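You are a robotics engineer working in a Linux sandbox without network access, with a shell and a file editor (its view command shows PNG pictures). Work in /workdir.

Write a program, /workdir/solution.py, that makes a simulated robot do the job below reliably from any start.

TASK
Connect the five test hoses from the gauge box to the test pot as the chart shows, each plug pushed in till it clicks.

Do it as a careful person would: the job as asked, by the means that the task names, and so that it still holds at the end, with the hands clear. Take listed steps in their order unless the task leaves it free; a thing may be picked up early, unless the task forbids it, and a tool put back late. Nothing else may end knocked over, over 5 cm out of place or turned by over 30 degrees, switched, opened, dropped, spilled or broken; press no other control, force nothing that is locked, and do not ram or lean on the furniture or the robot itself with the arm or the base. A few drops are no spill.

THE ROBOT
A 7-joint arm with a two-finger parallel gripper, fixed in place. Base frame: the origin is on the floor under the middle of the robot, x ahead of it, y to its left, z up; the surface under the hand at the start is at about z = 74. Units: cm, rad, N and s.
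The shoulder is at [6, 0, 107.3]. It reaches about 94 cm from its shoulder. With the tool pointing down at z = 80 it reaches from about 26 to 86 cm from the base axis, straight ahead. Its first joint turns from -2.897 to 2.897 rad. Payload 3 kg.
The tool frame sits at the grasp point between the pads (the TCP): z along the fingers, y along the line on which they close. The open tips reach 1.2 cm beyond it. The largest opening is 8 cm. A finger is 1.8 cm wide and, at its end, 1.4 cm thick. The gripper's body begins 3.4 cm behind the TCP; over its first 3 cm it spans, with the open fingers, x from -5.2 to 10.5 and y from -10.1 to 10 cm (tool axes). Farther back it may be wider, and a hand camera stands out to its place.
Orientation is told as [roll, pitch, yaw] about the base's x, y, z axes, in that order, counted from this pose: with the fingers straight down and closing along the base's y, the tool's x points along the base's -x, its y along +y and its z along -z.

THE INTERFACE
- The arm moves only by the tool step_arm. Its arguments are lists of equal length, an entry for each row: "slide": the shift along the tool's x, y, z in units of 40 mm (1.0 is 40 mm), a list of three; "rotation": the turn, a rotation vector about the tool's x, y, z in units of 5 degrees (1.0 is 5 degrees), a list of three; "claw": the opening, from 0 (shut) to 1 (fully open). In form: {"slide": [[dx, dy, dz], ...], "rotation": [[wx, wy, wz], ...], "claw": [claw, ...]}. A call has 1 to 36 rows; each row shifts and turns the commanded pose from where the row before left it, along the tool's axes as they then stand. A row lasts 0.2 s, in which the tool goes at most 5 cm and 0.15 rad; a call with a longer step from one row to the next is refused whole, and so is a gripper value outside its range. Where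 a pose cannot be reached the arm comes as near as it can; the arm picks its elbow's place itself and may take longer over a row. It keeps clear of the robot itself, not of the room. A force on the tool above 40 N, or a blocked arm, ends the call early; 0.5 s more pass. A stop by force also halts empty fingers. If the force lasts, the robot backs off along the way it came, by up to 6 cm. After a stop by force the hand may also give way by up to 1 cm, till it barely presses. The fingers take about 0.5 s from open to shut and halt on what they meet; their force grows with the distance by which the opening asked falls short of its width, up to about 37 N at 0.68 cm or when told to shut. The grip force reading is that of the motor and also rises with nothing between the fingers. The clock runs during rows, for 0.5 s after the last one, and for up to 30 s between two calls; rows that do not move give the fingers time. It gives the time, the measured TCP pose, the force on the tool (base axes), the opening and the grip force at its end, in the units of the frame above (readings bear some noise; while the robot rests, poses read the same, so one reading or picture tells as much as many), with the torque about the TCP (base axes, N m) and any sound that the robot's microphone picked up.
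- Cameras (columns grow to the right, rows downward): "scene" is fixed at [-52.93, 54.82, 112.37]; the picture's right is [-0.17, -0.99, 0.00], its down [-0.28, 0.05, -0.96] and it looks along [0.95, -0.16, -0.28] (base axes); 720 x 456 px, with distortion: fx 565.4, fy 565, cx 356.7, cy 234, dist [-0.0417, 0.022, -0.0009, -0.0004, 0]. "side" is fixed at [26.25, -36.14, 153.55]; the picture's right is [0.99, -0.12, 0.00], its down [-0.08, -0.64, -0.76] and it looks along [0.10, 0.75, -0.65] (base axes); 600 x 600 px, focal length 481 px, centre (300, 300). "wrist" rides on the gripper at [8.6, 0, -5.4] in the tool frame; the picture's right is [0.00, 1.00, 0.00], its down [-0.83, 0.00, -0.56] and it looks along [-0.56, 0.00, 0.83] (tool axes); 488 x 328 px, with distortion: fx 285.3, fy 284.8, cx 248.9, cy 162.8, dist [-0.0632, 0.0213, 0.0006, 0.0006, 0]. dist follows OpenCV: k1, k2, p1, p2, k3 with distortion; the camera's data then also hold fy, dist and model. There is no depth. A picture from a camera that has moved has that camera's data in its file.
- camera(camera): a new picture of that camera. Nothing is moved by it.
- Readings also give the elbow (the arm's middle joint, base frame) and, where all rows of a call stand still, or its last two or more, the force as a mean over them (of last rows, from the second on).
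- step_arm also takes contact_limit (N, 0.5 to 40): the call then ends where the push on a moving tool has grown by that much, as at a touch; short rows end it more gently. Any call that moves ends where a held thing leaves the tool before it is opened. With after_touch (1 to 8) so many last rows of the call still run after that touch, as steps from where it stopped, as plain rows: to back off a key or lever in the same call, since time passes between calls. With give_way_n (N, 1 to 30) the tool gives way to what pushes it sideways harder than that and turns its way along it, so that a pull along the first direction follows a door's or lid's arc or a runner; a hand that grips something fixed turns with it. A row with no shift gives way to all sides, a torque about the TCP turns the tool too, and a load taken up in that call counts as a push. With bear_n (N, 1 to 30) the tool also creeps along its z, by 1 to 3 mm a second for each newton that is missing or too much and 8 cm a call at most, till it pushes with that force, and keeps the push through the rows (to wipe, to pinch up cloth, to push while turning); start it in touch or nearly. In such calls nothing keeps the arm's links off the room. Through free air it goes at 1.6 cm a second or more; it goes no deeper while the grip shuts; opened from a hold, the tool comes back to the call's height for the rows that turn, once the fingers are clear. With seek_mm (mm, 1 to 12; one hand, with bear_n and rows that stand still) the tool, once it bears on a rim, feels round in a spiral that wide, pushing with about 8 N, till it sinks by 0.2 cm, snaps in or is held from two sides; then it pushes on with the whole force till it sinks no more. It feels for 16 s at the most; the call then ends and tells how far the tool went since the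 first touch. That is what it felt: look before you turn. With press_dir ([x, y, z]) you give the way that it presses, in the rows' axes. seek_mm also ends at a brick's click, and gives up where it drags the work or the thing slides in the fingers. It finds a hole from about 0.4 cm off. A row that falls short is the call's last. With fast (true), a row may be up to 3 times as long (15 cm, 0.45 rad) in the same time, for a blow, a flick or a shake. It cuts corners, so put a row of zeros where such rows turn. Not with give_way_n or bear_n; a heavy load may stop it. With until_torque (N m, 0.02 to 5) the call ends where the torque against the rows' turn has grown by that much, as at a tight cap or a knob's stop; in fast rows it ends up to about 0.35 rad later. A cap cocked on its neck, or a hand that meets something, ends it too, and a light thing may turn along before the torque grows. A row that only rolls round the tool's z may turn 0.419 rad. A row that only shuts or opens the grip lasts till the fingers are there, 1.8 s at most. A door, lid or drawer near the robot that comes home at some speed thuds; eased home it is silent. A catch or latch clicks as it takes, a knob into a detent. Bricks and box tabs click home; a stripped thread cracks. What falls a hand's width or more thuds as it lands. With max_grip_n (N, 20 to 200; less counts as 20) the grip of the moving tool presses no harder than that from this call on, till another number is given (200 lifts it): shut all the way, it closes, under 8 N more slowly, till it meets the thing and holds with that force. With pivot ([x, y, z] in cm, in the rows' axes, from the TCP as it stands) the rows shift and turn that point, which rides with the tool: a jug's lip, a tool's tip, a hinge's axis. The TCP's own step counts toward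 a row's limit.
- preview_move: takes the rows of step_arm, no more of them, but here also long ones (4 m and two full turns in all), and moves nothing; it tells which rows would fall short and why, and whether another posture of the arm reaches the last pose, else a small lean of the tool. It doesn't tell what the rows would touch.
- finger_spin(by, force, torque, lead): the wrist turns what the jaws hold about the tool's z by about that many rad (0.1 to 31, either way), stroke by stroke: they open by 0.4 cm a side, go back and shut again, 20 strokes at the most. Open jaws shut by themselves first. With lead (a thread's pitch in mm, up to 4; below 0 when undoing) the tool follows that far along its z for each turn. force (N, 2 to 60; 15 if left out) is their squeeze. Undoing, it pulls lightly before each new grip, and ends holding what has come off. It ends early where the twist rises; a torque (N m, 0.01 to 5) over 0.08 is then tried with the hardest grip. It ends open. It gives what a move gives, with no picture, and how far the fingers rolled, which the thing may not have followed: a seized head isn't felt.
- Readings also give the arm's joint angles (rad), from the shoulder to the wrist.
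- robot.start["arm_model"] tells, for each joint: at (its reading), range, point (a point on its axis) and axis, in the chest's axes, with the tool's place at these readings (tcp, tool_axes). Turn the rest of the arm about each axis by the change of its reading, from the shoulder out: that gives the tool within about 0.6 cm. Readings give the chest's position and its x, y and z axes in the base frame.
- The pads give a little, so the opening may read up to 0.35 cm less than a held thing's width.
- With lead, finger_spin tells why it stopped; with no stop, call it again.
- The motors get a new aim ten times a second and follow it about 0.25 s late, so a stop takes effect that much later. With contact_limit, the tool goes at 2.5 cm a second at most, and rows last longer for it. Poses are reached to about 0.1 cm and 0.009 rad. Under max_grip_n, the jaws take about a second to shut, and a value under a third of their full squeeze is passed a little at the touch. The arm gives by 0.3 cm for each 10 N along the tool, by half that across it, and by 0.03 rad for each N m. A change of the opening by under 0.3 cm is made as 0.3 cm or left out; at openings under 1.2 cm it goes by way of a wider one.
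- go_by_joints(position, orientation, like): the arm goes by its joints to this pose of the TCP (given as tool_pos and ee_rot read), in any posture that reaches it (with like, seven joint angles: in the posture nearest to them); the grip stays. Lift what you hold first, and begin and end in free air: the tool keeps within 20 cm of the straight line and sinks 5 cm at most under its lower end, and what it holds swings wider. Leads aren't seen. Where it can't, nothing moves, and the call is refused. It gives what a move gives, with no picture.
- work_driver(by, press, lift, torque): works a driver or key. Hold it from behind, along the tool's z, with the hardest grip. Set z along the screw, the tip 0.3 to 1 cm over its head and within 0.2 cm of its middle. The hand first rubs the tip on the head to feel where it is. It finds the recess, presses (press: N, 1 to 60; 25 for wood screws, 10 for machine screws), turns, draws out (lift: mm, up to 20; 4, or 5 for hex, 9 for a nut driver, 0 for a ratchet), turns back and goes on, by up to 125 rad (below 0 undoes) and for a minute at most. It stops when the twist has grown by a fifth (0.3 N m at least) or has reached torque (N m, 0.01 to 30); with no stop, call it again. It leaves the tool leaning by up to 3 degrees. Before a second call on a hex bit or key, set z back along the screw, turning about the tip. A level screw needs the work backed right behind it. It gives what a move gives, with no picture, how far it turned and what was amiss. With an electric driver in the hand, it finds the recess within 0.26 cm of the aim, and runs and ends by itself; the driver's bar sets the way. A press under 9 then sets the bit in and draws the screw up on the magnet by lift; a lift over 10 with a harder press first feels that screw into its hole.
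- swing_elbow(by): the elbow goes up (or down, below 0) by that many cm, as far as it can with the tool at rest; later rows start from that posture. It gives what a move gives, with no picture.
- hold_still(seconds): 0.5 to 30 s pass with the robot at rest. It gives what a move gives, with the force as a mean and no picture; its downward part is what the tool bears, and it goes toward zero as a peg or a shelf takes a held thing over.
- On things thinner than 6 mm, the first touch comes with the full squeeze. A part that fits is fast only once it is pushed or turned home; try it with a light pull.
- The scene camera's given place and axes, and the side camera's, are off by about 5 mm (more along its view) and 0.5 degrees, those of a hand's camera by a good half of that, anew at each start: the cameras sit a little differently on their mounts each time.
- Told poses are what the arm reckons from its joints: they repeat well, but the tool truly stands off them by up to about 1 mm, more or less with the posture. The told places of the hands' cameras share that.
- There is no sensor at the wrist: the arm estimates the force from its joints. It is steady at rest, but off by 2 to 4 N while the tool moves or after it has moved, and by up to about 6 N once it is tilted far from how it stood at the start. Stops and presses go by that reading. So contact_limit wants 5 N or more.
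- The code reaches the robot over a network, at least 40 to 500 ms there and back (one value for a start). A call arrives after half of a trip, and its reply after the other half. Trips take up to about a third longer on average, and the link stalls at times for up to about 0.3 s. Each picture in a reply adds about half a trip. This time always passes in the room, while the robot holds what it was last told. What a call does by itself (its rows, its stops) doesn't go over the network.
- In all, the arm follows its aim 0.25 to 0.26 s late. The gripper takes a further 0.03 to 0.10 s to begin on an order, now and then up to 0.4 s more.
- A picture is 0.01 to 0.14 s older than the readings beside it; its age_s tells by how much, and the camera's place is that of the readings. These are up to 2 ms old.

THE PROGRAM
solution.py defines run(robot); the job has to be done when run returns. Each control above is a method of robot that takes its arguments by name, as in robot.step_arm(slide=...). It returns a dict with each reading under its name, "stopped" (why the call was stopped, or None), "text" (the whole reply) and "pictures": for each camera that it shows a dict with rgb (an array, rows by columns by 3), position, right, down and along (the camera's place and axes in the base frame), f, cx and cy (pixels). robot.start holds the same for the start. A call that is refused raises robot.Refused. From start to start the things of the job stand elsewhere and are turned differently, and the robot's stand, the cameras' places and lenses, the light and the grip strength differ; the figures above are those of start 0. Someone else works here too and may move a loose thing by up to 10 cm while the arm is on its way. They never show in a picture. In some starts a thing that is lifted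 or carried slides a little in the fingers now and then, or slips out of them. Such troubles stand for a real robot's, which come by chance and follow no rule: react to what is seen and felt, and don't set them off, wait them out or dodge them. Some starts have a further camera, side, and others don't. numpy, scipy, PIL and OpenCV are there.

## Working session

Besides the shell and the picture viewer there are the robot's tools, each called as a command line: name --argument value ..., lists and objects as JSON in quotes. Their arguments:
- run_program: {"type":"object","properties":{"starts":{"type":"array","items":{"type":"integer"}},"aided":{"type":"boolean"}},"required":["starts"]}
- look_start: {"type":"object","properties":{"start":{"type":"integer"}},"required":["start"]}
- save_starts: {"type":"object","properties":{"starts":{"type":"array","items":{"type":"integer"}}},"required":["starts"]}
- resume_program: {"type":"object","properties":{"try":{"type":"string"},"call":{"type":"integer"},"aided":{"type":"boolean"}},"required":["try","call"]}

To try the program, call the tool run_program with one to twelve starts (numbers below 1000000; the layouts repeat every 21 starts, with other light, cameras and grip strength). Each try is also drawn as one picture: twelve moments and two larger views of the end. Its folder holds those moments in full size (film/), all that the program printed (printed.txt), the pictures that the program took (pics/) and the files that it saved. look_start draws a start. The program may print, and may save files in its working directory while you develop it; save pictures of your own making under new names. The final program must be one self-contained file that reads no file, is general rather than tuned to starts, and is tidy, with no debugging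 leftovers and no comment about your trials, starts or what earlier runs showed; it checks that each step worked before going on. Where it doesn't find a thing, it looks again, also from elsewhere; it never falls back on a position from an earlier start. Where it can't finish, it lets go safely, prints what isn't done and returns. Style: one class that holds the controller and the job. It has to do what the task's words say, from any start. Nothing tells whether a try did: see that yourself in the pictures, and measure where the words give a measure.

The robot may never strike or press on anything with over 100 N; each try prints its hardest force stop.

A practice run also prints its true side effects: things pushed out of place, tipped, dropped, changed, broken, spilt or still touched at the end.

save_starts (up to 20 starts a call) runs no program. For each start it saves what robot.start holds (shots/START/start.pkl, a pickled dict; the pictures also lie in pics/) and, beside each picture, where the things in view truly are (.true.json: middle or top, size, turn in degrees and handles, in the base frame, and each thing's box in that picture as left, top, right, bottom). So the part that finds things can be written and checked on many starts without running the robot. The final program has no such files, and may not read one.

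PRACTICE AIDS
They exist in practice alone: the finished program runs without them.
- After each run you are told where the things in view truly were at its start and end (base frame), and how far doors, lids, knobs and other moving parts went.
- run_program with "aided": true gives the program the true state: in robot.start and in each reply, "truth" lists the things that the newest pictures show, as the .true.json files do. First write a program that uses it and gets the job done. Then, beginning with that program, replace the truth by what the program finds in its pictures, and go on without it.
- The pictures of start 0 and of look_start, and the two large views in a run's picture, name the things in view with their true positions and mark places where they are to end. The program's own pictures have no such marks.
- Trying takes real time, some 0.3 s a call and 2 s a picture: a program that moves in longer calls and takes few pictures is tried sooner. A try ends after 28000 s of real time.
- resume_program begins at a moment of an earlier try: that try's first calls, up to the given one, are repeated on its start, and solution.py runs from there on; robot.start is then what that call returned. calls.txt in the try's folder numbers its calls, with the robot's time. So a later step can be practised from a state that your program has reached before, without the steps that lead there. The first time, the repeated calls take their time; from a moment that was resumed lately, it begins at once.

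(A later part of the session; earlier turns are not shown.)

```bash
cd /workdir && ls && wc -l vis.py job.py dev.py && cat job.py
```

```text
__pycache__
base.py
build.sh
cam.py
cl.py
collect.py
dev.py
dr.py
held.py
job.py
job_011.py
job_012.py
job_013.py
job_016.py
job_017.py
job_018.py
lay.py
lg.sh
lg2.sh
lr.sh
m1.py
m2.py
m3.py
main.py
mont.py
off.py
pf.py
pics
pm.py
pu.py
pv.py
res.py
runs
shots
sm.py
solution.py
st.py
start0
sv.py
sv2.py
t1.py
t10.py
t11.py
t12.py
t13.py
t14.py
t15.py
t16.py
t17.py
t18.py
t19.py
t2.py
t3.py
t4.py
t5.py
t6.py
t7.py
t8.py
t9.py
tmp
tr.py
vis.py
vis_011.py
vis_012.py
vis_013.py
vis_016.py
vis_017.py
vis_018.py
  444 vis.py
  748 job.py
  103 dev.py
 1295 total


def tool_axes(yaw, tilt, roll=0.0):
    """The tool's axes when it faces along yaw with the fingers leaning forward by tilt and to the left by roll."""
    return Rotation.from_euler("ZYX", [yaw, -tilt, roll]).as_matrix() @ DOWN


def make_pose(position, yaw, tilt, roll=0.0):
    """A pose, with yaw unwound to where the wrist joint can follow it."""
    bearing = np.arctan2(position[1] - SHOULDER[1], position[0] - SHOULDER[0])
    return np.r_[position, bearing + wrap(yaw - bearing), tilt, roll]


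def shifted(pose, shift):
    return pose + np.r_[shift, 0, 0, 0]


def raised(pose, height):
    return shifted(pose, max(height - pose[2], 0) * UP)


def in_reach(pose):
    fingers = tool_axes(*pose[3:])[:, 2]
    wrist = pose[:3] - 20.7 * fingers - SHOULDER
    along = wrist @ fingers
    turn = pose[3] - np.arctan2(pose[1] - SHOULDER[1], pose[0] - SHOULDER[0])
    stretch = np.hypot(np.linalg.norm(wrist - along * fingers) - 8.8 * np.cos(turn), along)
    return stretch < 69.5 and np.hypot(*wrist[:2]) > 22 and abs(turn) < 2.5


def grid_points(xs, ys, zs):
    return np.array(list(itertools.product(xs, ys, zs)), float)


def finger_points(opening, side):
    """The corners of one finger in the tool frame."""
    return np.r_[grid_points([-0.9, 0.9], side * (opening / 2 + np.array([0, 1.4])), [1.2]),
                 grid_points([-1.2, 1.2], side * (opening / 2 + np.array([0, 2.8])), [-3.4])]


def hand_points(opening):
    """Points on the underside of the fingers, the hand, its camera and the wrist, in the tool frame."""
    across = np.linspace(-10.1, 10.1, 15)
    turn = np.linspace(0, 2 * np.pi, 24)
    return np.r_[finger_points(opening, 1), finger_points(opening, -1), grid_points([-0.9, 0.9], [0], [1.2]),
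                 grid_points([-2.3, 0, 2.3], across, [-3.4]), grid_points([-3.3, 3.3], across, [-5.4, -8]),
                 grid_points([-5.2], np.linspace(-4, 4, 7), [-5.2, -8]), grid_points([7.5, 9.5, 11.5], [-1.6, 0, 1.6], [-4.8]),
                 np.c_[9 * np.cos(turn), 9 * np.sin(turn), np.full(24, -11.5)]]


def box_frame(box):
    """The foot of the middle of a box's face, and its inward, leftward and upward axes as rows."""
    return np.r_[box.middle[:2], TABLE], np.array([heading(box.heading), leftward(box.heading), UP])


class Trouble(Exception):
    """A step that did not work."""


class HoseJob:
    """Finds the boxes, reads the chart and plugs in one hose end after the other."""

    def __init__(self, robot):
        self.robot = robot
        self.mount = np.zeros(6)
        self.boxes = {}
        self.chart = {}
        self.seated = set()
        self.loose = []
        self.setbacks = collections.Counter()
        self.misses = []
        self.snagged = set()
        self.searched = 0
        self.strictness = 1.0
        self.rest = None
        self.clicked = False
        self.opening = 8.0
        self.read(robot.start, resync=True)

    # Arm

    def read(self, reply, resync):
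        self.reply = reply
        self.position = np.array(reply["tool_pos"], float)
        self.force = np.array(reply["ft_force"], float)
        self.clicked |= any(sound in str(reply.get("heard", "")) for sound in ("snap", "click"))
        if resync:
            roll, pitch, yaw = reply["ee_rot"]
            self.pose, self.axes = make_pose(self.position, yaw, -pitch, roll), tool_axes(yaw, -pitch, roll)

    def line(self, waypoints, pace):
        """Poses from the commanded one through the waypoints, at most pace cm apart."""
        poses = [self.pose]
        for goal in waypoints:
            change = goal - poses[-1]
            count = int(np.ceil(max(np.linalg.norm(change[:3]) / pace, np.linalg.norm(change[3:]) / 0.14, 1e-6)))
            poses.extend(np.linspace(poses[-1], goal, count + 1)[1:])
        return poses[1:]

    def move(self, *waypoints, pace=4.5, rest=0, **options):
        """Moves through the waypoints. Returns whether it got to the last one."""
        poses = self.line(waypoints, pace)
        poses += [poses[-1] if poses else self.pose] * rest
        for first in range(0, len(poses), 36):
            slides, turns = [], []
            for pose in poses[first:first + 36]:
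                axes = tool_axes(*pose[3:])
                slides.append(((pose[:3] - self.pose[:3]) @ self.axes / 4).tolist())
                turns.append((Rotation.from_matrix(self.axes.T @ axes).as_rotvec() / np.radians(5)).tolist())
                self.pose, self.axes = pose, axes
            reply = self.robot.step_arm(slide=slides, rotation=turns, claw=[self.opening / 8] * len(slides), **options)
            short = bool(reply["stopped"]) or np.linalg.norm(reply["tool_pos"] - self.pose[:3]) > 1.2
            self.read(reply, resync=short or "bear_n" in options)
            if short:
                return False
        return True

    def set_fingers(self, opening):
        self.opening = opening
        self.move(rest=1)

    def solids(self):
        """The boxes and the seated plugs, each as a box's frame and two opposite corners in it."""
        for name, box in self.boxes.items():
            yield box, BLOCKS[name]
            yield box, TOWERS[name]
        for colour, name in self.seated:
            left = (2 - self.chart[colour][name]) * PITCH
            yield self.boxes[name], ((-4.9, left - 0.85, PORT_HEIGHT - 0.85), (0, left + 0.85, PORT_HEIGHT + 0.85))

    def clearance(self, poses, opening, held=()):
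        """The least distance of the hand, and of points held in it, from what stands on the table."""
        shape = np.array([*hand_points(opening), *held])
        points = np.concatenate([pose[:3] + shape @ tool_axes(*pose[3:]).T for pose in poses])
        least = np.inf
        for box, (low, high) in [*self.solids(), *((box, BACKGROUND) for box in self.boxes.values())]:
            origin, axes = box_frame(box)
            local = (points - origin) @ axes.T
            outside = np.maximum(np.maximum(np.r_[low[:2], -TABLE] - local, local - high), 0)
            least = min(least, np.linalg.norm(outside, axis=1).min())
        return least

    def route(self, waypoints, held=(), lowest=CARRY_HEIGHT):
        """The way up, and on over the waypoints, at the lowest height that is clear."""
        for height in lowest + np.arange(0, 25, 2.0):
            way = [raised(pose, height) for pose in (self.pose, *waypoints)]
            poses = [pose for a, b in zip(way, way[1:]) for pose in np.linspace(a, b, 25)]
            if self.clearance(poses, self.opening, held) > 0.8:
                return way
        raise Trouble("there is no clear way")

    def travel(self, goal):
        """Takes the empty hand to a pose in free air."""
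        for limit in (0.9, 0.0):
            self.untwist(limit)
            if self.move(*self.route([goal]), goal, rest=1):
                return self.read(self.reply, resync=True)
            if "force" in str(self.reply["stopped"]):
                break
        raise Trouble("the arm was held up on its way")

    def untwist(self, limit):
        """Swings the elbow back into the arm's plane, high over the table, once it has wandered so far aside."""
        if abs(self.reply["joint angles"][2]) < limit:
            return
        bearing = np.arctan2(self.pose[1] - SHOULDER[1], self.pose[0] - SHOULDER[0])
        high = np.r_[SHOULDER[:2] + 48 * heading(bearing)[:2], TABLE + 30, self.pose[3], 0, 0]
        if not self.move(raised(self.pose, TABLE + 18), high) and "force" in str(self.reply["stopped"]):
            raise Trouble("the arm was held up on its way")
        try:
            reply = self.robot.go_by_joints(position=high[:3].tolist(), orientation=[0, 0, float(wrap(high[3]))],
                                            like=[bearing, -0.1, 0, 2.3, 0, 0.95, bearing - high[3]])
            self.read(reply, resync=True)
        except self.robot.Refused:
            self.read(self.robot.swing_elbow(by=20), resync=True)

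    # Looking

    def picture(self):
        return remount(make_view(self.robot.camera(camera="wrist")["pictures"]["wrist"]), self.mount)

    def look(self, target, height, slant, yaw, aside=0.0):
        """A picture of the target from so high over it, slanting forward, or more so if that pose can't be had."""
        for extra in np.arange(0, 0.7, 0.05):
            angle = min(slant + extra, 1.35)
            tilt = angle + 0.1 - CAMERA_TILT
            camera = target + height * (UP - np.tan(angle) * heading(yaw)) + aside
            pose = make_pose(camera - tool_axes(yaw, tilt) @ CAMERA_PLACE, yaw, tilt)
            if in_reach(pose) and pose[2] > CARRY_HEIGHT - 3 and self.clearance([pose], self.opening) > 1:
                self.travel(pose)
                return self.picture()
        raise Trouble("a place can't be looked at")

    def paint(self, view, pose, solids):
        """Adds colour maps to a view taken at a pose, less the fingers and the given solids."""
        view.maps = colour_maps(view)
        for side in (1, -1):
            corners = finger_points(self.opening, side)
            hide(view, pose[:3] + (corners + 0.3 * np.sign(corners - corners.mean(0))) @ tool_axes(*pose[3:]).T)
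        for box, (low, high) in solids:
            origin, axes = box_frame(box)
            hide(view, origin + grid_points(*np.transpose([low, high]) + [-0.15, 0.15]) @ axes)
        return view

    def look_at_table(self, target, height, slant, yaw, aside=0.0):
        return self.paint(self.look(target, height, slant, yaw, aside), self.pose, self.solids())

    def look_closely(self, target, angle):
        """Two close pictures of something that lies along angle, from either side of it."""
        across = 4.5 * leftward(angle) * np.sign((self.position - target) @ leftward(angle))
        return [self.look_at_table(target, 18, 0.2, self.bench.heading, aside) for aside in (across, -across)]

    @property
    def bench(self):
        """The middle and heading of the two boxes' faces taken together."""
        gauge, pot = self.boxes["gauge box"], self.boxes["test pot"]
        return Record(middle=(gauge.middle + pot.middle) / 2, heading=gauge.heading + wrap(pot.heading - gauge.heading) / 2)

    def spot(self, forward, left, height=0.0):
        origin, axes = box_frame(self.bench)
        return origin + np.array([forward, left, height]) @ axes

    def on_bench(self, point):
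        """How far a point is forward of the boxes' faces and to the left of the gap between them."""
        origin, axes = box_frame(self.bench)
        return axes[:2] @ (point - origin)

    # Boxes and chart

    def rough_boxes(self):
        """Yields guesses of the port rows: from the first pictures, then from a sweep of the hand's camera."""
        for picture in sorted(self.robot.start["pictures"].items(), reverse=True):
            yield from find_port_rows(make_view(picture[1])).items()
        for bearing in (0.6, 0.0, 1.2, -0.6, -1.2):
            yield from find_port_rows(self.look(68 * heading(bearing) + TABLE * UP, 36, 0.75, bearing)).items()

    def look_at_box(self, name, middle, angle):
        """The box, found in a frontal picture of where it is thought to be, or None."""
        for height in (20, 28):
            box = find_port_rows(self.look(middle, height, 0.85, angle)).get(name)
            if box:
                return box
        return None

    def find_boxes(self):
        for name, guess in self.rough_boxes():
            other, side = ("test pot", -1) if name == "gauge box" else ("gauge box", 1)
            first = self.look_at_box(name, guess.middle, guess.heading)
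            for left in (28 * side, -28 * side) if first else ():
                second = self.look_at_box(other, first.middle + left * leftward(first.heading), first.heading)
                if second:
                    self.boxes = {other: second, name: first}
                    return
        raise Trouble("the gauge box and the test pot weren't found")

    def measure_boxes(self):
        """Measures the ports and the camera's mounting error from close by. Returns the ports' labels."""
        views = {name: [self.look(box.middle, BOX_VIEW + 2 * abs(turn), 0.85, box.heading + turn) for turn in (0.5, 0, -0.5)]
                 for name, box in self.boxes.items()}
        for search in (1.4, 0.5):
            sightings = [(view, name, measure_rings(view, box, search)) for name, box in self.boxes.items() for view in views[name]]
            if min(len(rings) for _, _, rings in sightings) < 2:
                raise Trouble("the ports don't show clearly")
            self.mount, errors = adjust_boxes(self.boxes, sightings)
        if errors.std() > 1:
            raise Trouble("the pictures of the ports don't agree")
        for name, box in self.boxes.items():
            box.signs = top_strip(views[name][1], box)
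        return {name: port_labels(views[name][1], box) for name, box in self.boxes.items()}

    def check_box(self, name):
        """Whether a box still stands where it did and holds its plugs. Takes note of any change."""
        box, farther, unchanged = self.boxes[name], 0, True
        for _ in range(5):
            view = self.look(box.middle, BOX_VIEW + farther, 0.85, box.heading)
            found = follow_box(view, box)
            if found.score < 0.55:
                farther += 8
            elif np.abs(port_points(found) - port_points(box)).max() > 0.2 + 0.01 * farther:
                box.middle, box.heading, farther, unchanged = found.middle, found.heading, 0, False
            else:
                free = [port for port, _ in measure_rings(view, box, 0.4)]
                lost = {(colour, name) for colour, ports in self.chart.items() if ports[name] in free} & self.seated
                self.seated -= lost
                return unchanged and not lost
        raise Trouble(f"the {name} wasn't found again")

    def study_chart(self, labels):
        for left, height, slant in ((8, 12, 1.25), (8, 18, 1.15), (-4, 14, 1.25), (20, 14, 1.25), (0, 12, 1.35)):
            view = self.paint(self.look(self.spot(14, left, 22), height, slant, self.bench.heading), self.pose, ())
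            self.chart = read_chart(view, self.bench.heading, labels)
            if self.chart:
                return
        raise Trouble("the chart couldn't be read")

    def prepare(self):
        for attempt in range(3):
            try:
                self.boxes = {}
< truncated lines 373-543 >
...        self.set_fingers(GRIP_OPENING - 0.2)
        high = max(TABLE + 22, self.pose[2] + 3)
        for left in (0, 4, -8, 12, -16, 8, 0):
            if self.move(raised(self.pose, high), pace=0.5, contact_limit=8):
                return
            aside = left * leftward(self.pose[3])
            for drop in (8, 6, 4, 2, 0):
                low = shifted(self.pose, -drop * UP)
                if low[2] > TABLE + 2 and self.clearance(np.linspace(low, shifted(low, aside), 9), 8.0) > 0.3:
                    self.move(low, pace=0.5, contact_limit=12)
                    self.set_fingers(8.0)
                    self.move(shifted(self.pose, aside), pace=0.5, contact_limit=10)
                    break

    def put_down(self):
        """Lays what is held at its resting place, and lets go."""
        if self.opening == 0 and self.reply["opening"] > 0.15:
            if np.linalg.norm(self.pose[:2] - self.rest[:2]) > 1:
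                self.move(*self.way_to(self.rest), pace=1.0, contact_limit=11)
            low = np.r_[self.pose[:2], self.rest[2] + 0.3, self.pose[3:]]
            self.move(*itertools.takewhile(self.has_room, self.line([low], 0.5)), contact_limit=8)
        self.let_go()

    # Plugging

    def inspect(self, plug):
        """The pose of a plug from close by, and the pictures."""
        views = self.look_closely(plug.centre, plug.heading)
        starts = [other for view in views for other in find_plugs(view, plug.colour)] + [plug]
        fits = [fit_plug(views, plug.colour, other.centre + lift * UP, other.heading)
                for other in starts if np.linalg.norm(other.centre - plug.centre) < 3 for lift in (0, 1)]
        plug = max(fits, key=lambda fit: fit.score - 0.02 * fit.centre[2])
        if plug.centre[2] < TABLE + PLUG_RADIUS + 0.21:
            plug.centre[2], plug.axis = TABLE + PLUG_RADIUS, heading(plug.heading)
        return plug, views

    def connect(self, plug, name, views):
        """Takes a loose plug to the named box; into the open if none is named or if it can't be gripped well where it lies."""
        grips = []
        if self.body_grips(plug, views) or name and self.plug_grips(plug, name, views):
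            found, close = self.inspect(plug)
            if found.score >= 0.5:
                for grip in self.plug_grips(found, name, close) if name else ():
                    if grip.clutter < 0.12:
                        self.pick_up(grip, close)
                        return self.plug_in(grip, name, views)
                grips = self.body_grips(found, close)
            elif self.setbacks[plug.colour] < 1:
                raise Trouble("the plug is no longer where it was seen")
        self.setbacks[plug.colour] += 0.4
        grip = min(grips + self.hose_grips(plug, views), key=lambda grip: grip.cost, default=None)
        if not grip:
            raise Trouble("neither the plug nor its hose can be gripped")
        if grip.width == PLUG_WIDTH:
            self.pick_up(grip, close)
            self.find_rest(grip, views)
            self.put_down()
        else:
            self.pull_clear(plug, self.inspect_hose(grip), views)

    def plug_in(self, grip, name, views):
        self.carry(grip, name)
        self.find_rest(grip, views)
        self.push_home(grip, name)
        self.seated.add((grip.colour, name))
        self.setbacks[grip.colour], self.strictness = 0, 1.0
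        self.let_go()

    def pick_up(self, grip, views):
        """Grips a plug; if a hose lies across its nose, draws it out backward from under that."""
        self.take(grip)
        grip.drop += self.position[2] - grip.pose[2]
        out = shifted(make_pose(self.position, *grip.pose[3:]), 0.3 * UP - grip.lead * heading(grip.pose[3]))
        beside = self.crowding(views, grip.pose, np.linspace(-grip.lead, -1, 12), [-1.5, 1.5], self.chart)
        if beside.max(0).min() > 0.5 and self.has_room(out, PLUG_WIDTH):
            self.move(out, pace=0.5, contact_limit=8)

    def way_to(self, goal, wide=False):
        """The way for a held plug to over a pose: low if that is near, else over the other hoses or wide round them."""
        places = [self.on_bench(pose[:3]) for pose in (self.pose, goal)]
        low, high = sorted(left for _, left in places)
        nose = [np.array([-4.6, side, 2.0]) for side in (-0.75, 0.75)]

        def held_back(pose, distance):
            return shifted(pose, -max(self.on_bench(pose[:3])[0] + distance, 0) * heading(self.bench.heading))

        if high - low < 12 and not wide:
            crosses = any(low - 2 < self.port_places(colour)[name] < high + 2 for colour, name in self.seated)
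            return self.route([goal], nose, CARRY_HEIGHT - (0 if crosses else 2.5))
        swing = [held_back(pose, 18) for pose in np.linspace(self.pose, goal, 5)[1:-1]] if wide else []
        return self.route([held_back(self.pose, 9), *swing, held_back(goal, 9), goal], nose, CARRY_HEIGHT - 3 * wide)

    def carry(self, grip, name):
        """Brings the held plug to just before its port. A hose that snags takes the other way next time."""
        goal = self.seat_pose(grip, name, -1.6)
        arrived = self.move(*self.way_to(goal, grip.colour in self.snagged), goal, pace=1.0, rest=2, contact_limit=11)
        self.check_hold(grip)
        if not arrived and not self.move(*self.way_to(goal), goal, pace=0.4, rest=2, contact_limit=7):
            self.snagged ^= {grip.colour}
            raise Trouble("the plug was held up on its way")
        self.read(self.reply, resync=True)

    def push_home(self, grip, name):
        """Feels for the port, pushes until the plug clicks, rocking it if it sticks, and tries it with a light pull."""
        inward = heading(self.boxes[name].heading)
        mouth = self.seat_pose(grip, name, 0)
        free, self.clicked = self.force, False

        def depth(point):
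            return (point[:3] - mouth[:3]) @ inward

        def press():
            while not self.clicked and depth(self.pose) < SEAT_DEPTH + 1.0:
                lacking = 26 - (free - self.force) @ inward
                if lacking < 1 or not self.move(shifted(self.pose, np.clip(lacking / 60, 0.13, 0.35) * inward), rest=1):
                    break
            self.check_hold(grip)

        self.move(shifted(mouth, -0.8 * inward), shifted(mouth, 0.65 * inward), pace=0.2, rest=2, contact_limit=14)
        if depth(self.position) > 0.17:
            press()
        if depth(self.position) < 0.33 and not self.clicked:
            self.move(make_pose(self.position - 0.15 * inward, *mouth[3:]))
            self.move(rest=5, bear_n=14, seek_mm=6, press_dir=(inward @ self.axes).tolist())
            press()
        arm = (grip.drop * UP - grip.lead * inward) @ tool_axes(*mouth[3:])
        for yaw, tilt in ROCKING:
            if self.clicked or depth(self.position) > SEAT_DEPTH + 0.5:
                break
            tip = self.position + (depth(self.pose) - depth(self.position)) * inward - self.axes @ arm
            angles = mouth[3:] + (yaw, tilt, 0)
            self.move(np.r_[tip + tool_axes(*angles) @ arm, angles], rest=1)
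            press()
        home = depth(self.position)
        self.move(make_pose(self.position - 0.26 * inward, *self.pose[3:]), pace=0.15, rest=1)
        if not self.clicked or depth(self.position) < home - 0.2:
            self.move(shifted(self.pose, -2.8 * inward), pace=0.3, contact_limit=28)
            raise Trouble("the plug didn't click home")
        self.move(make_pose(self.position, *self.pose[3:]))

    # Drawing a plug into the open

    def grips_across(self, views, part, flips=(0, np.pi), rolls=(0,)):
        """The grips on a part of a hose: a point, its heading, its width and how far it is behind the plug's middle."""
        grips = []
        for flip, skew, tilt in itertools.product(flips, (0, 0.4, -0.4, 0.7, -0.7), (0.05, 0.25)):
            opening = GRIP_OPENING + (1 + part.width) * abs(skew)
            for roll in rolls:
                lowest = TABLE + 1.4 + 0.7 * tilt + (opening / 2 + 0.7) * abs(roll)
                pose = make_pose(np.r_[part.point[:2], max(part.point[2], lowest)], part.angle + flip + skew, tilt, roll)
                if self.has_room(pose, opening):
                    grip = Record(**vars(part), pose=pose, opening=opening, flip=flip, lead=PLUG_NOSE + part.behind, drop=0.0)
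                    grip.cost = abs(part.behind) + 2 * flip + 2 * abs(skew) + 8 * tilt + 60 * self.clutter(views, grip)
                    grips.append(grip)
                    break
        return grips

    def body_grips(self, plug, views):
        """The grips that serve to lay a plug down elsewhere."""
        parts = [Record(colour=plug.colour, width=PLUG_WIDTH, behind=behind, angle=plug.heading,
                        point=plug.centre - behind * plug.axis + 0.25 * UP) for behind in (1.2, 0.5, -0.2, -0.9)]
        return [grip for part in parts for grip in self.grips_across(views, part, flips=(0,), rolls=(0, 0.08, -0.08))]

    def hose_grips(self, plug, views):
        """The grips along a plug's hose. A half hidden plug may have been seen the wrong way round."""
        trace = max((trace_hose(views, plug, plug.heading + flip) for flip in (0, np.pi)), key=lambda trace: min(len(trace), 6))
        parts = [Record(colour=plug.colour, width=HOSE_WIDTH, behind=behind, angle=angle, point=point)
                 for behind, (point, angle) in enumerate(trace[1:], 5)]
        return [grip for part in parts for grip in self.grips_across(views, part) if self.clearance([grip.pose], grip.opening) > 1]

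    def inspect_hose(self, rough):
        """The best grip on a hose near a roughly known one, from close by."""
        close, grips = self.look_closely(rough.point, rough.angle), []
        for shift in (0, 1.5, -1.5):
            point, angle, score = fit_hose(close, rough.colour, rough.point - shift * heading(rough.angle), rough.angle)
            if score >= 0.4 and rough.behind + shift >= 5:
                grips += self.grips_across(close, Record(colour=rough.colour, width=HOSE_WIDTH, behind=rough.behind + shift, angle=angle, point=point))
        grips = [grip for grip in grips if grip.cost < rough.cost + 12]
        if not grips:
            self.misses.append(rough.pose)
            raise Trouble("the hose doesn't lie free where it was seen")
        return min(grips, key=lambda grip: grip.cost)

    def free_place(self, colour, point, views):
        """A place for a plug in the open, not far from a point and within easy reach of its hose."""
        here = self.on_bench(point)
        anchors = [left for name, left in self.port_places(colour).items() if (colour, name) in self.seated]
        others = {other: self.open_ends(other) for other in self.chart if other != colour}
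        patch = grid_points(np.arange(-4, 4.1, 0.3), np.arange(-4, 4.1, 0.3), [0.5])

        def cost(place):
            laid = Record(centre=self.spot(*place), heading=self.bench.heading)
            busy = sum(hose_likeness(views, other, laid.centre + patch).mean() for other in others)
            burial = sum(self.burial(other, name, len(ends) == 1, laid) for other, ends in others.items() for name in ends)
            apart = [(place[1] - anchor) * np.sign(here[1] - anchor) for anchor in anchors]
            strain = sum(max(12 - gap, gap - self.span(colour), 0) for gap in apart)
            way = np.linalg.norm(place - here)
            return 40 * busy + 0.4 * (burial + strain) + 0.15 * way + max(6 - way, 0)

        return min((np.array([forward, np.clip(here[1] + shift, -38, 38)]) for forward in (-12, -15, -18) for shift in range(-15, 16, 3)), key=cost)

    def find_rest(self, grip, views):
        """Picks a free place near the hand at which the held plug can be laid down, facing the boxes."""
        forward, left = self.free_place(grip.colour, self.position, views)
        pose = make_pose(self.spot(forward - 1, left, 1.5), self.bench.heading, 0.12)
        if self.has_room(pose):
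            self.rest = pose

    def pull_clear(self, plug, grip, views):
        """Draws a plug into the open in front of the boxes, by its hose."""
        self.take(grip)
        forward, left = self.free_place(plug.colour, plug.centre, views)
        goal = self.spot(max(forward - 1 - grip.behind, -24), left, 3.0)
        turn = np.clip(wrap(self.bench.heading + grip.flip - grip.pose[3]), -1.5, 1.5)
        ways = [self.line([raised(self.pose, goal[2]), np.r_[goal, grip.pose[3] + share * turn, 0.05, 0]], 1.0) for share in (1, 0.5, 0)]
        way = max((list(itertools.takewhile(self.has_room, way)) for way in ways), key=len)
        if way:
            self.move(*way, np.r_[way[-1][:2], TABLE + 1.8, way[-1][3:]], contact_limit=10)
        self.let_go()

    # The job

    def work(self):
        """Connects one hose end, or else moves a plug so that this can be done."""
        views = self.survey()
        if not self.loose:
            self.strictness = max(self.strictness - 0.2, 0.5)
            raise Trouble("no loose plug was found")
        plug, name = self.choose(views)
        closes = len(self.open_ends(plug.colour)) == 1
        in_the_way = [other for other in self.loose
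                      if other.colour != plug.colour and self.burial(plug.colour, name, closes, other) > self.detour(other)]
        if in_the_way:
            plug, name = in_the_way[0], None
        elif not self.check_box(name):
            return
        try:
            self.connect(plug, name, views)
        except Trouble as trouble:
            self.setbacks[plug.colour] += 1
            raise Trouble(f"{plug.colour} hose: {trouble}")

    def connect_all(self):
        """Works until all plugs are in and a look at both boxes bears that out."""
        doubtful = False
        for _ in range(ROUNDS):
            try:
                if doubtful or self.complete():
                    doubtful = False
                    for name in self.boxes:
                        self.check_box(name)
                    if self.complete():
                        return
                self.work()
            except (Trouble, self.robot.Refused) as trouble:
                print(f"Trying again: {trouble}.")
                self.read(self.reply, resync=True)
                self.put_down()
                doubtful = True

    def complete(self):
        return len(self.seated) == 2 * len(self.chart)

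    def run(self):
        try:
            self.prepare()
            self.connect_all()
            self.travel(make_pose(self.spot(-16, 0, 30), self.bench.heading, -0.2))
        except (Trouble, self.robot.Refused) as trouble:
            print(f"Stopped: {trouble}.")
        if not self.chart:
            print("Not done: no hose is connected.")
        for colour in self.chart or ():
            for name in self.open_ends(colour):
                print(f"Not done: the {colour} hose isn't connected to the {name}.")


def run(robot):
    HoseJob(robot).run()
```

```bash
cd /workdir && cat vis.py
```

```text
"""Connects the five test hoses from the gauge box to the test pot as the chart shows.

The wrist camera measures the ports and reads the chart. Then, plug by plug, the robot surveys the
table, takes a plug between its fingers, pushes it into its port until it clicks, and tries it with
a light pull. Lengths are in cm, angles in rad, forces in N; a pose is [x, y, z, yaw, tilt, roll].
"""
import collections
import functools
import itertools
from types import SimpleNamespace as Record

import cv2
import numpy as np
from scipy import ndimage
from scipy.optimize import least_squares, linear_sum_assignment
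from scipy.spatial.transform import Rotation

UP = np.array([0.0, 0.0, 1.0])
TABLE = 74.0

# The robot
DOWN = np.diag([-1.0, 1.0, -1.0])
SHOULDER = np.array([6.0, 0.0, 107.3])
CAMERA_PLACE = np.array([8.6, 0.0, -5.4])
CAMERA_TILT = 0.594
CARRY_HEIGHT = TABLE + 8.0
GRIP_OPENING = 2.6
BOX_VIEW = 11.0
ROUNDS = 40

# Turns of the hand (yaw, tilt) about the tip of a plug that sticks in its port
ROCKING = [(0, -0.04), (0, -0.08), (0, -0.12), (0, -0.16), (0, -0.06), (0, 0), (0, 0.05), (0, 0.1), (0, 0.14), (0, 0.04),
           (0, -0.1), (0, 0.1), (0, -0.12), (0, 0.12), (0, 0), (0.08, 0), (-0.08, 0), (0, -0.1), (0, 0.1), (0, 0)]

# The boxes; solids are opposite corners (inward, leftward, upward) from the foot of a face's middle
TOPS = {"gauge box": 7.65, "test pot": 7.0}
PORT_HEIGHT = 4.2
PITCH = 4.6
RING_RADII = (0.58, 0.95)
BLOCKS = {name: ((0, -12.5, 0), (12, 12.5, top)) for name, top in TOPS.items()}
TOWERS = {"gauge box": ((4, -11.6, 0), (11, 11.6, 13)), "test pot": ((2, -4.2, 0), (10, 4.2, 13))}
BACKGROUND = ((14, -90, 0), (60, 90, 40))

# The hoses; a hue is its middle and half width in degrees, and its least strength
HUES = {"red": (32, 22, 0.45), "yellow": (80, 24, 0.45), "green": (170, 32, 0.30), "blue": (250, 22, 0.38)}
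LEAST_COLLAR = {"black": 0.3, "yellow": -1.0}
HOSE_WIDTH = 0.45
PLUG_WIDTH = 1.38
PLUG_RADIUS = 0.75
PLUG_NOSE = 3.05
SEAT_DEPTH = 1.28

# A grid over a plug and its surroundings, and how much its body, collar and boot count
ALONG, ACROSS = (a.ravel() for a in np.meshgrid(np.arange(-3.075, 2.6, 0.15), np.arange(-1.275, 1.3, 0.15)))
BULGE = np.sqrt(np.maximum(PLUG_RADIUS ** 2 - ACROSS ** 2, 0))
PART_WEIGHTS = np.array([0.6, 0.25, 0.15])


def heading(angle):
    return np.array([np.cos(angle), np.sin(angle), 0.0])


def leftward(angle):
    return np.array([-np.sin(angle), np.cos(angle), 0.0])


def wrap(angle):
    return (angle + np.pi) % (2 * np.pi) - np.pi


def smooth_step(x, low, high):
    return np.clip((x - low) / (high - low), 0, 1)


def blur(image, sigma):
    return cv2.GaussianBlur(np.asarray(image, np.float32), (0, 0), sigma)


def make_view(picture):
    """A picture with its camera model and its white-balanced log colours."""
    log = np.log(blur(picture["rgb"], 0.6) + 6)
    light = log.mean(2)
    grey = (np.ptp(log, axis=2) < 0.25) & (light >= np.median(light))
    white = np.median(log[grey] if grey.any() else log.reshape(-1, 3), axis=0)
    axes = np.array([picture[k] for k in ("right", "down", "along")], float).T
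    place = np.array(picture["position"], float)
    return Record(
        rgb=picture["rgb"], log=(log - white).astype(np.float32), told=(place, axes), place=place, axes=axes,
        matrix=np.array([[picture["f"], 0, picture["cx"]], [0, picture.get("fy", picture["f"]), picture["cy"]], [0, 0, 1.0]]),
        dist=np.array(picture.get("dist", np.zeros(5)), float))


def project(view, points):
    """Pixels of base-frame points; those far outside of the picture get (-1000, -1000)."""
    q = (np.asarray(points, float) - view.place) @ view.axes
    depth = np.maximum(q[..., 2], 1e-3)
    x, y = q[..., 0] / depth, q[..., 1] / depth
    k1, k2, p1, p2, k3 = view.dist
    r2 = np.minimum(x * x + y * y, 4.0)
    gain = 1 + r2 * (k1 + r2 * (k2 + r2 * k3))
    u = x * gain + 2 * p1 * x * y + p2 * (r2 + 2 * x * x)
    v = y * gain + 2 * p2 * x * y + p1 * (r2 + 2 * y * y)
    pixels = np.stack([u, v], -1) * np.diag(view.matrix)[:2] + view.matrix[:2, 2]
    return np.where((r2 < 4.0)[..., None], pixels, -1000.0)


def rays(view, pixels):
    flat = cv2.undistortPoints(np.array(pixels, float).reshape(-1, 1, 2), view.matrix, view.dist)[:, 0]
    out = np.c_[flat, np.ones(len(flat))] @ view.axes.T
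    return out / np.linalg.norm(out, axis=1, keepdims=True)


def on_plane(view, pixels, point, normal):
    out = rays(view, pixels)
    return view.place + out * ((point - view.place) @ normal / (out @ normal))[:, None]


def sample(image, pixels, outside=0.0):
    pixels = np.asarray(pixels, np.float32)
    grid = pixels.reshape(-1, pixels.shape[-2], 2)
    out = cv2.remap(image, grid, None, cv2.INTER_LINEAR, borderValue=(outside,) * 4)
    return out.reshape(pixels.shape[:-1] + image.shape[2:])


def yellowness(view):
    return (view.log[..., 0] + view.log[..., 1]) / 2 - view.log[..., 2]


def port_points(box):
    """The five ports of a box, from left to right as seen from the front."""
    return box.middle + np.outer(np.arange(2, -3, -1) * PITCH, leftward(box.heading))


def find_port_rows(view):
    """Rows of five brass rings in one picture: the best one on blue and the best one on grey."""
    yellow = yellowness(view)
    red = view.log[..., 0] - view.log[..., 1]
    peaks = []
    for size in (2.0, 3.2, 5.0, 8.0):
        spots = blur(yellow, size) - blur(yellow, 2 * size)
        top = spots == ndimage.maximum_filter(spots, int(2 * size) + 3)
        top &= (spots > 0.012) & (blur(red, size) > blur(red, 2 * size))
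        peaks.append(np.argwhere(top)[:, ::-1])
    turn = np.linspace(0, 2 * np.pi, 12, endpoint=False)
    level = (TABLE + PORT_HEIGHT) * UP
    best = {}
    for pixels in (p for p in peaks if len(p) >= 2):
        points = on_plane(view, pixels, level, UP)
        points = points[(np.hypot(points[:, 0], points[:, 1]) < 110) & ((points - view.place) @ view.axes[:, 2] > 0)]
        gaps = np.linalg.norm(points[:, None] - points, axis=2)
        for i, j in zip(*np.nonzero(np.triu(np.abs(gaps / (4 * PITCH) - 1) < 0.12))):
            centres = points[i] + np.outer(np.linspace(0, 1, 5), points[j] - points[i])
            if np.sort(np.linalg.norm(centres[:, None] - points, axis=2).min(1))[-2] > 1.5:
                continue
            along = (points[j] - points[i]) / gaps[i, j]
            inward = np.cross(along, UP)
            inward *= np.sign(inward @ (centres[2] - view.place))
            circle = np.outer(np.cos(turn), along) + np.outer(np.sin(turn), UP)
            ring = project(view, centres[:, None] + 0.75 * circle)
            face = project(view, centres[:, None] + np.outer([-2.0, -1.6, 1.6, 2.0], along))
            hole = project(view, centres[:, None] + 0.1 * circle)
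            tint = sample(yellow, face)
            rim = np.percentile(sample(yellow, ring), 30, axis=1) - np.sort(tint, axis=1)[:, -2]
            dark = sample(view.log[..., 0], ring).mean(1) - sample(view.log[..., 0], hole).mean(1)
            score = np.sort(np.minimum(rim, 2 * dark + 0.1))[:2].mean()
            blue = np.median(tint, axis=1) < -0.15
            name = "gauge box" if blue.all() else "test pot"
            if score > 0.04 and blue.all() == blue.any() and (name not in best or score > best[name].score):
                best[name] = Record(middle=centres[2], heading=np.arctan2(inward[1], inward[0]), top=TOPS[name], score=score)
    return best


def remount(view, mount):
    """Corrects the told place and axes of a wrist picture by the camera's mounting error."""
    place, axes = view.told
    view.place = place + axes @ mount[:3]
    view.axes = axes @ Rotation.from_rotvec(mount[3:]).as_matrix()
    return view


def face_patch(view, image, centre, angle, half_width, half_height, cell):
    """An upright, frontal cut-out of a box's face."""
    right = np.arange(-round(half_width / cell), round(half_width / cell) + 1) * cell
    down = np.arange(-round(half_height / cell), round(half_height / cell) + 1) * cell
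    points = centre - right[None, :, None] * leftward(angle) - down[:, None, None] * UP
    return sample(image, project(view, points))


def measure_rings(view, box, search):
    """(port, pixel) of each brass ring that shows whole within search cm of where it is expected."""
    cell, half = 0.04, 1.2
    steps = np.arange(-round(half / cell), round(half / cell) + 1) * cell
    radius = np.hypot(steps[:, None], steps)
    pattern = blur((radius > RING_RADII[0]) & (radius < RING_RADII[1]), 3)
    found = []
    for port, point in enumerate(port_points(box)):
        patch = face_patch(view, yellowness(view), point, box.heading, half + search, half + search, cell)
        match = cv2.matchTemplate(patch, pattern, cv2.TM_CCOEFF_NORMED)
        row, col = np.unravel_index(match.argmax(), match.shape)
        if match[row, col] < 0.72 or min(row, col) == 0 or max(row, col) == len(match) - 1:
            continue
        peak = lambda a, b, c: 0.5 * (a - c) / min(a - 2 * b + c, -1e-9)
        right = (col + peak(*match[row, col - 1:col + 2]) - len(match) // 2) * cell
        down = (row + peak(*match[row - 1:row + 2, col]) - len(match) // 2) * cell
        found.append((port, project(view, point - right * leftward(box.heading) - down * UP)))
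    return found


def adjust_boxes(boxes, sightings):
    """Fits the boxes' poses and the wrist camera's mounting error to all rings seen. Returns the latter."""
    names = list(boxes)
    doubt = np.repeat([0.3, 0.006], 3)

    def errors(x):
        for k, name in enumerate(names):
            boxes[name].middle, boxes[name].heading = np.r_[x[7 + 3 * k:9 + 3 * k], x[6]], x[9 + 3 * k]
        out = [x[:6] / doubt, [(x[6] - TABLE - PORT_HEIGHT) / 0.1]]
        for view, name, rings in sightings:
            ports, pixels = zip(*rings)
            out.append((project(remount(view, x[:6]), port_points(boxes[name])[list(ports)]) - pixels).ravel())
        return np.concatenate(out)

    start = np.r_[np.zeros(6), TABLE + PORT_HEIGHT, np.ravel([[*boxes[n].middle[:2], boxes[n].heading] for n in names])]
    best = least_squares(errors, start, x_scale="jac").x
    return best[:6], errors(best)[7:]


def top_strip(view, box, turn=0.0, margin=0):
    """The row of signs on a box's top, seen from above at a pixel a millimetre, with a margin of so many pixels."""
    inward, left = (np.arange(low - margin, high + margin) / 10 for low, high in ((4, 32), (-113, 113)))
    angle = box.heading + turn
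    points = box.middle + (box.top - PORT_HEIGHT) * UP + inward[:, None, None] * heading(angle) + left[:, None] * leftward(angle)
    strip = blur(sample(view.log[..., 0], project(view, points)), 1)
    return strip - cv2.blur(strip, (41, 1))


def follow_box(view, box):
    """Finds a box again by the signs on its top: how well they match, and its middle and heading."""
    def match(turn, margin=120):
        strip, own = top_strip(view, box, turn, margin), (box.signs ** 2).sum()
        ink = cv2.matchTemplate(strip ** 2, np.ones_like(box.signs), cv2.TM_CCORR)
        scores = cv2.matchTemplate(strip, box.signs, cv2.TM_CCORR) / np.sqrt(own * np.maximum(ink, own))
        inward, left = (np.array(np.unravel_index(scores.argmax(), scores.shape)) - margin) / 10
        angle = box.heading + turn
        return Record(score=scores.max(), turn=turn, heading=angle, middle=box.middle + inward * heading(angle) + left * leftward(angle))

    rough = max(map(match, np.linspace(-0.48, 0.48, 25)), key=lambda found: found.score)
    return max(map(match, rough.turn + np.linspace(-0.024, 0.024, 13)), key=lambda found: found.score)


def colour_maps(view):
    """How surely each pixel shows each of the hoses' colours; brass counts as yellow."""
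    red, green, blue = np.moveaxis(view.log, -1, 0)
    u, v = (red - green) / 2 ** 0.5, (red + green - 2 * blue) / 6 ** 0.5
    strength, hue = np.hypot(u, v), np.arctan2(v, u)
    maps = {}
    for name, (middle, width, least) in HUES.items():
        off = np.abs(np.degrees(wrap(hue - np.radians(middle))))
        maps[name] = smooth_step(strength, 0.6 * least, 1.4 * least) * smooth_step(-off, -width - 6, -width + 6)
    light = view.log.max(2)
    around = blur(cv2.morphologyEx(light, cv2.MORPH_CLOSE, np.ones((61, 61))), 5)
    limit = np.minimum(around - 0.55, -0.65)
    maps["black"] = smooth_step(limit - light, -0.15, 0.15) * smooth_step(-strength, -0.35, -0.2)
    return {name: image.astype(np.float32) for name, image in maps.items()}


def glyph(ink):
    """The largest blot of a cut-out, scaled to a standard size, with zero mean and unit norm."""
    low, high = np.percentile(ink, [30, 98])
    ink = smooth_step(ink, low, high + 1e-3)
    labels, count = ndimage.label(ink > 0.5)
    if count == 0:
        return np.zeros(16 * 24)
    frame = ndimage.find_objects(labels)[np.bincount(labels.ravel())[1:].argmax()]
    out = blur(cv2.resize(ink[frame].astype(np.float32), (16, 24), interpolation=cv2.INTER_AREA), 1).ravel()
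    out -= out.mean()
    return out / (np.linalg.norm(out) + 1e-9)


def port_labels(view, box):
    """The signs printed over the ports of a box."""
    out = []
    for point in port_points(box):
        patch = face_patch(view, view.log[..., 0], point + 2.0 * UP, box.heading, 1.3, 0.85, 0.04)
        out.append(glyph(np.abs(np.exp(patch) - np.median(np.exp(patch)))))
    return np.array(out)


def straight_bars(image):
    """The two ends of each long, straight, evenly wide blot."""
    labels, _ = ndimage.label(image > 0.5)
    for label in np.nonzero(np.bincount(labels.ravel())[1:] > 120)[0] + 1:
        pixels = np.argwhere(labels == label)[:, ::-1]
        spread, axes = np.linalg.eigh(np.cov(pixels.T))
        width, length = np.sqrt(12 * spread)
        if 8 * width < length < 40 * width and len(pixels) > 0.8 * width * length:
            along = (pixels - pixels.mean(0)) @ axes[:, 1]
            yield pixels.mean(0) + np.outer([along.min(), along.max()], axes[:, 1])


def read_chart(view, angle, labels):
    """{colour: {box: port}} by matching the signs at the ends of the chart's bars to the port labels, or None."""
    grid = np.array([(end, row) for row in range(5) for end in range(2)], float)
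    for bars in itertools.product(*(straight_bars(image) for image in view.maps.values())):
        bars = [sorted(ends, key=lambda end: -rays(view, end)[0] @ leftward(angle)) for ends in bars]
        order = np.argsort([-rays(view, ends)[:, 2].sum() for ends in bars])
        ends = np.array(bars)[order].reshape(-1, 2)
        warp, _ = cv2.findHomography(grid, ends)
        if warp is None or np.abs(cv2.perspectiveTransform(grid[None], warp)[0] - ends).max() > 4:
            continue
        chart = {list(view.maps)[k]: {} for k in order}
        for name, span in (("gauge box", (-0.22, -0.02)), ("test pot", (1.02, 1.22))):
            cells = [np.dstack(np.meshgrid(np.linspace(*span, 48), row + np.linspace(-0.6, 0.45, 48))) for row in range(5)]
            signs = [glyph(-np.exp(sample(view.log[..., 1], cv2.perspectiveTransform(cell, warp)))) for cell in cells]
            likeness = np.array(signs) @ labels[name].T
            rows, ports = linear_sum_assignment(-likeness)
            if likeness[rows, ports].min() < 0.5 or (likeness.argmax(1) != ports).sum() > 1:
                return None
            for ends, port in zip(chart.values(), ports):
                ends[name] = int(port)
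        return chart
    return None


def contrast(inside, outside):
    return inside / inside.sum() - outside / outside.sum()


@functools.lru_cache
def plug_pattern(colour):
    """Weights over a plug's surface and surroundings for its body, its brass collar and its black boot."""
    boot = (ALONG < -2.1) & (np.abs(ACROSS) < 0.45)
    body = (ALONG > -2.1) & (ALONG < 0.9) & (np.abs(ACROSS) < PLUG_RADIUS)
    collar = (ALONG > 0.9) & (ALONG < 1.8) & (np.abs(ACROSS) < PLUG_RADIUS)
    if colour == "yellow":
        body = body | collar
    return [(colour, contrast(body, ~(body | boot) & (ALONG > -2.7))),
            ("yellow", contrast(collar, ~(body | collar) & (ALONG > 0.3))),
            ("black", contrast(boot, ~(body | boot) & (ALONG < -1.5)))]


def plug_likeness(view, colour, centres, axes):
    """How well body, collar and boot show for plugs with these centres and directions, each up to 1."""
    centres, axes = np.broadcast_arrays(np.atleast_2d(centres), np.atleast_2d(axes))
    side = np.cross(axes, view.place - centres)
    side /= np.linalg.norm(side, axis=1, keepdims=True)
    frames = np.stack([axes, side, np.cross(side, axes)], 1)
    pixels = project(view, centres[:, None] + np.c_[ALONG, ACROSS, BULGE] @ frames)
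    return np.stack([sample(view.maps[name], pixels) @ weights for name, weights in plug_pattern(colour)], 1)


def fit_plug(views, colour, centre, angle, lift=True):
    """The plug near the given pose that fits the views best; with lift, its ends may be off the table."""
    def pose(x):
        slope = (x[:, 4] - x[:, 3]) / 3
        axes = np.c_[np.cos(x[:, 2] / 2), np.sin(x[:, 2] / 2), slope] / np.hypot(1, slope)[:, None]
        return np.c_[x[:, :2], TABLE + PLUG_RADIUS + (x[:, 3] + x[:, 4]) / 2], axes

    def likeness(x):
        return np.mean([plug_likeness(view, colour, *pose(x)) for view in views], axis=0)

    moves = np.array([[1, 0, 0, 0, 0], [0, 1, 0, 0, 0], [0, 0, 1, 0, 0], [0, 0, 0, 1, 0], [0, 0, 0, 0, 1], [0, 0, 0, 1, 1.0]])
    sight = np.mean([view.place for view in views], axis=0) - centre
    moves[3:, :2] = np.outer([0.5, 0.5, 1], sight[:2] / sight[2])
    moves = moves[:6 if lift else 3]
    moves = np.r_[np.zeros((1, 5)), moves, -moves]
    height = centre[2] - TABLE - PLUG_RADIUS
    best, step = np.array([centre[0], centre[1], 2 * angle, height, height]), 0.4
    while step > 0.02:
        trials = best + step * moves
        trials[:, 3:] = np.maximum(trials[:, 3:], 0)
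        winner = (likeness(trials) @ PART_WEIGHTS).argmax()
        best, step = trials[winner], step if winner else step / 2
    (centre,), (axis,) = pose(best[None])
    parts = likeness(best[None])[0]
    return Record(colour=colour, centre=centre, axis=axis, heading=wrap(best[2] / 2), parts=parts, score=parts @ PART_WEIGHTS)


def find_plugs(view, colour, strictness=1.0):
    """The plugs of one colour that lie in view; with less strictness, partly hidden ones too."""
    cell, level = 0.25, TABLE + PLUG_RADIUS
    steps = np.arange(-48, 48, cell)
    floor = np.dstack([*np.meshgrid(view.place[0] + steps, view.place[1] + steps), np.full((len(steps),) * 2, level)])
    thick = blur(sample(view.maps[colour], project(view, floor)), 0.5 / cell)
    turns, shifts = (a.ravel() for a in np.meshgrid(np.linspace(-np.pi, np.pi, 18, endpoint=False), [-0.4, 0.4, 1.2]))
    axes = np.c_[np.cos(turns), np.sin(turns), 0 * turns]
    found = []
    for spot in floor[(thick > 0.55) & (thick < 0.995) & (thick == ndimage.maximum_filter(thick, 7))]:
        centres = spot + shifts[:, None] * axes
        parts = plug_likeness(view, colour, centres, axes)
        best = (parts @ PART_WEIGHTS).argmax()
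        if parts[best, 0] > 0.25:
            found.append(max((fit_plug([view], colour, centres[best], turns[best] + flip, lift=False) for flip in (0, np.pi)),
                             key=lambda plug: plug.score))
    least = strictness * np.array([0.5, 0.45, LEAST_COLLAR.get(colour, 0.12)])
    return [plug for plug in found if np.all(np.r_[plug.score, plug.parts[:2]] > least)]


def hose_likeness(views, colour, points):
    """How surely the hose shows at these points on the table, in the view that shows it best."""
    return np.max([sample(view.maps[colour], project(view, points)) for view in views], axis=0)


def trace_hose(views, plug, angle, length=28):
    """Points a centimetre apart along the hose behind a plug with this heading, each with its own heading."""
    point = plug.centre - 3.3 * heading(angle)
    point[2] = TABLE + 0.5
    bends = np.linspace(-0.6, 0.6, 17)
    trace = []
    while len(trace) < length:
        ways = np.array([heading(angle + bend) for bend in bends])
        for reach in (0.6, 2.8, 5.0):
            seen = hose_likeness(views, plug.colour, point - ways[:, None] * (reach + np.linspace(0, 2.2, 12))[:, None]).mean(1)
            best = (blur(seen[None], 1)[0] - 0.1 * np.abs(bends)).argmax()
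            if seen[best] >= 0.2:
                break
        else:
            break
        point, angle = point - ways[best], angle + bends[best]
        trace.append((point, angle))
    return trace


def fit_hose(views, colour, point, angle):
    """The middle and heading of the piece of hose near a point, and how well it shows."""
    shift, turn, lift = (a.ravel() for a in np.meshgrid(np.arange(-2, 2.1, 0.15), np.linspace(-0.5, 0.5, 9), np.arange(0.3, 3, 0.4)))
    middles = np.r_[point[:2], TABLE] + np.outer(shift, leftward(angle)) + np.outer(lift, UP)
    along = np.c_[np.cos(angle + turn), np.sin(angle + turn), 0 * turn]
    line = middles[:, None] + along[:, None] * np.linspace(-1.5, 1.5, 9)[:, None]
    side = np.cross(UP, along)[:, None]
    scores = np.min([sum(weight * hose_likeness([view], colour, line + offset * side).mean(1)
                         for offset, weight in ((-0.55, -0.5), (-0.12, 0.5), (0.12, 0.5), (0.55, -0.5))) for view in views], axis=0)
    best = (scores - 0.03 * lift - 0.03 * np.abs(shift)).argmax()
    return middles[best], angle + turn[best], scores[best]


def hide(view, corners):
    """Blanks a convex solid out of a view's colour maps."""
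    pixels = project(view, np.concatenate([corners + share * (corners[:, None] - corners) for share in (0, 0.25, 0.5)]).reshape(-1, 3))
    pixels = pixels[pixels[:, 0] > -999]
    if len(pixels) > 2:
        outline = cv2.convexHull(np.round(pixels).astype(np.int32))
        for image in view.maps.values():
            cv2.fillConvexPoly(image, outline, 0)
```

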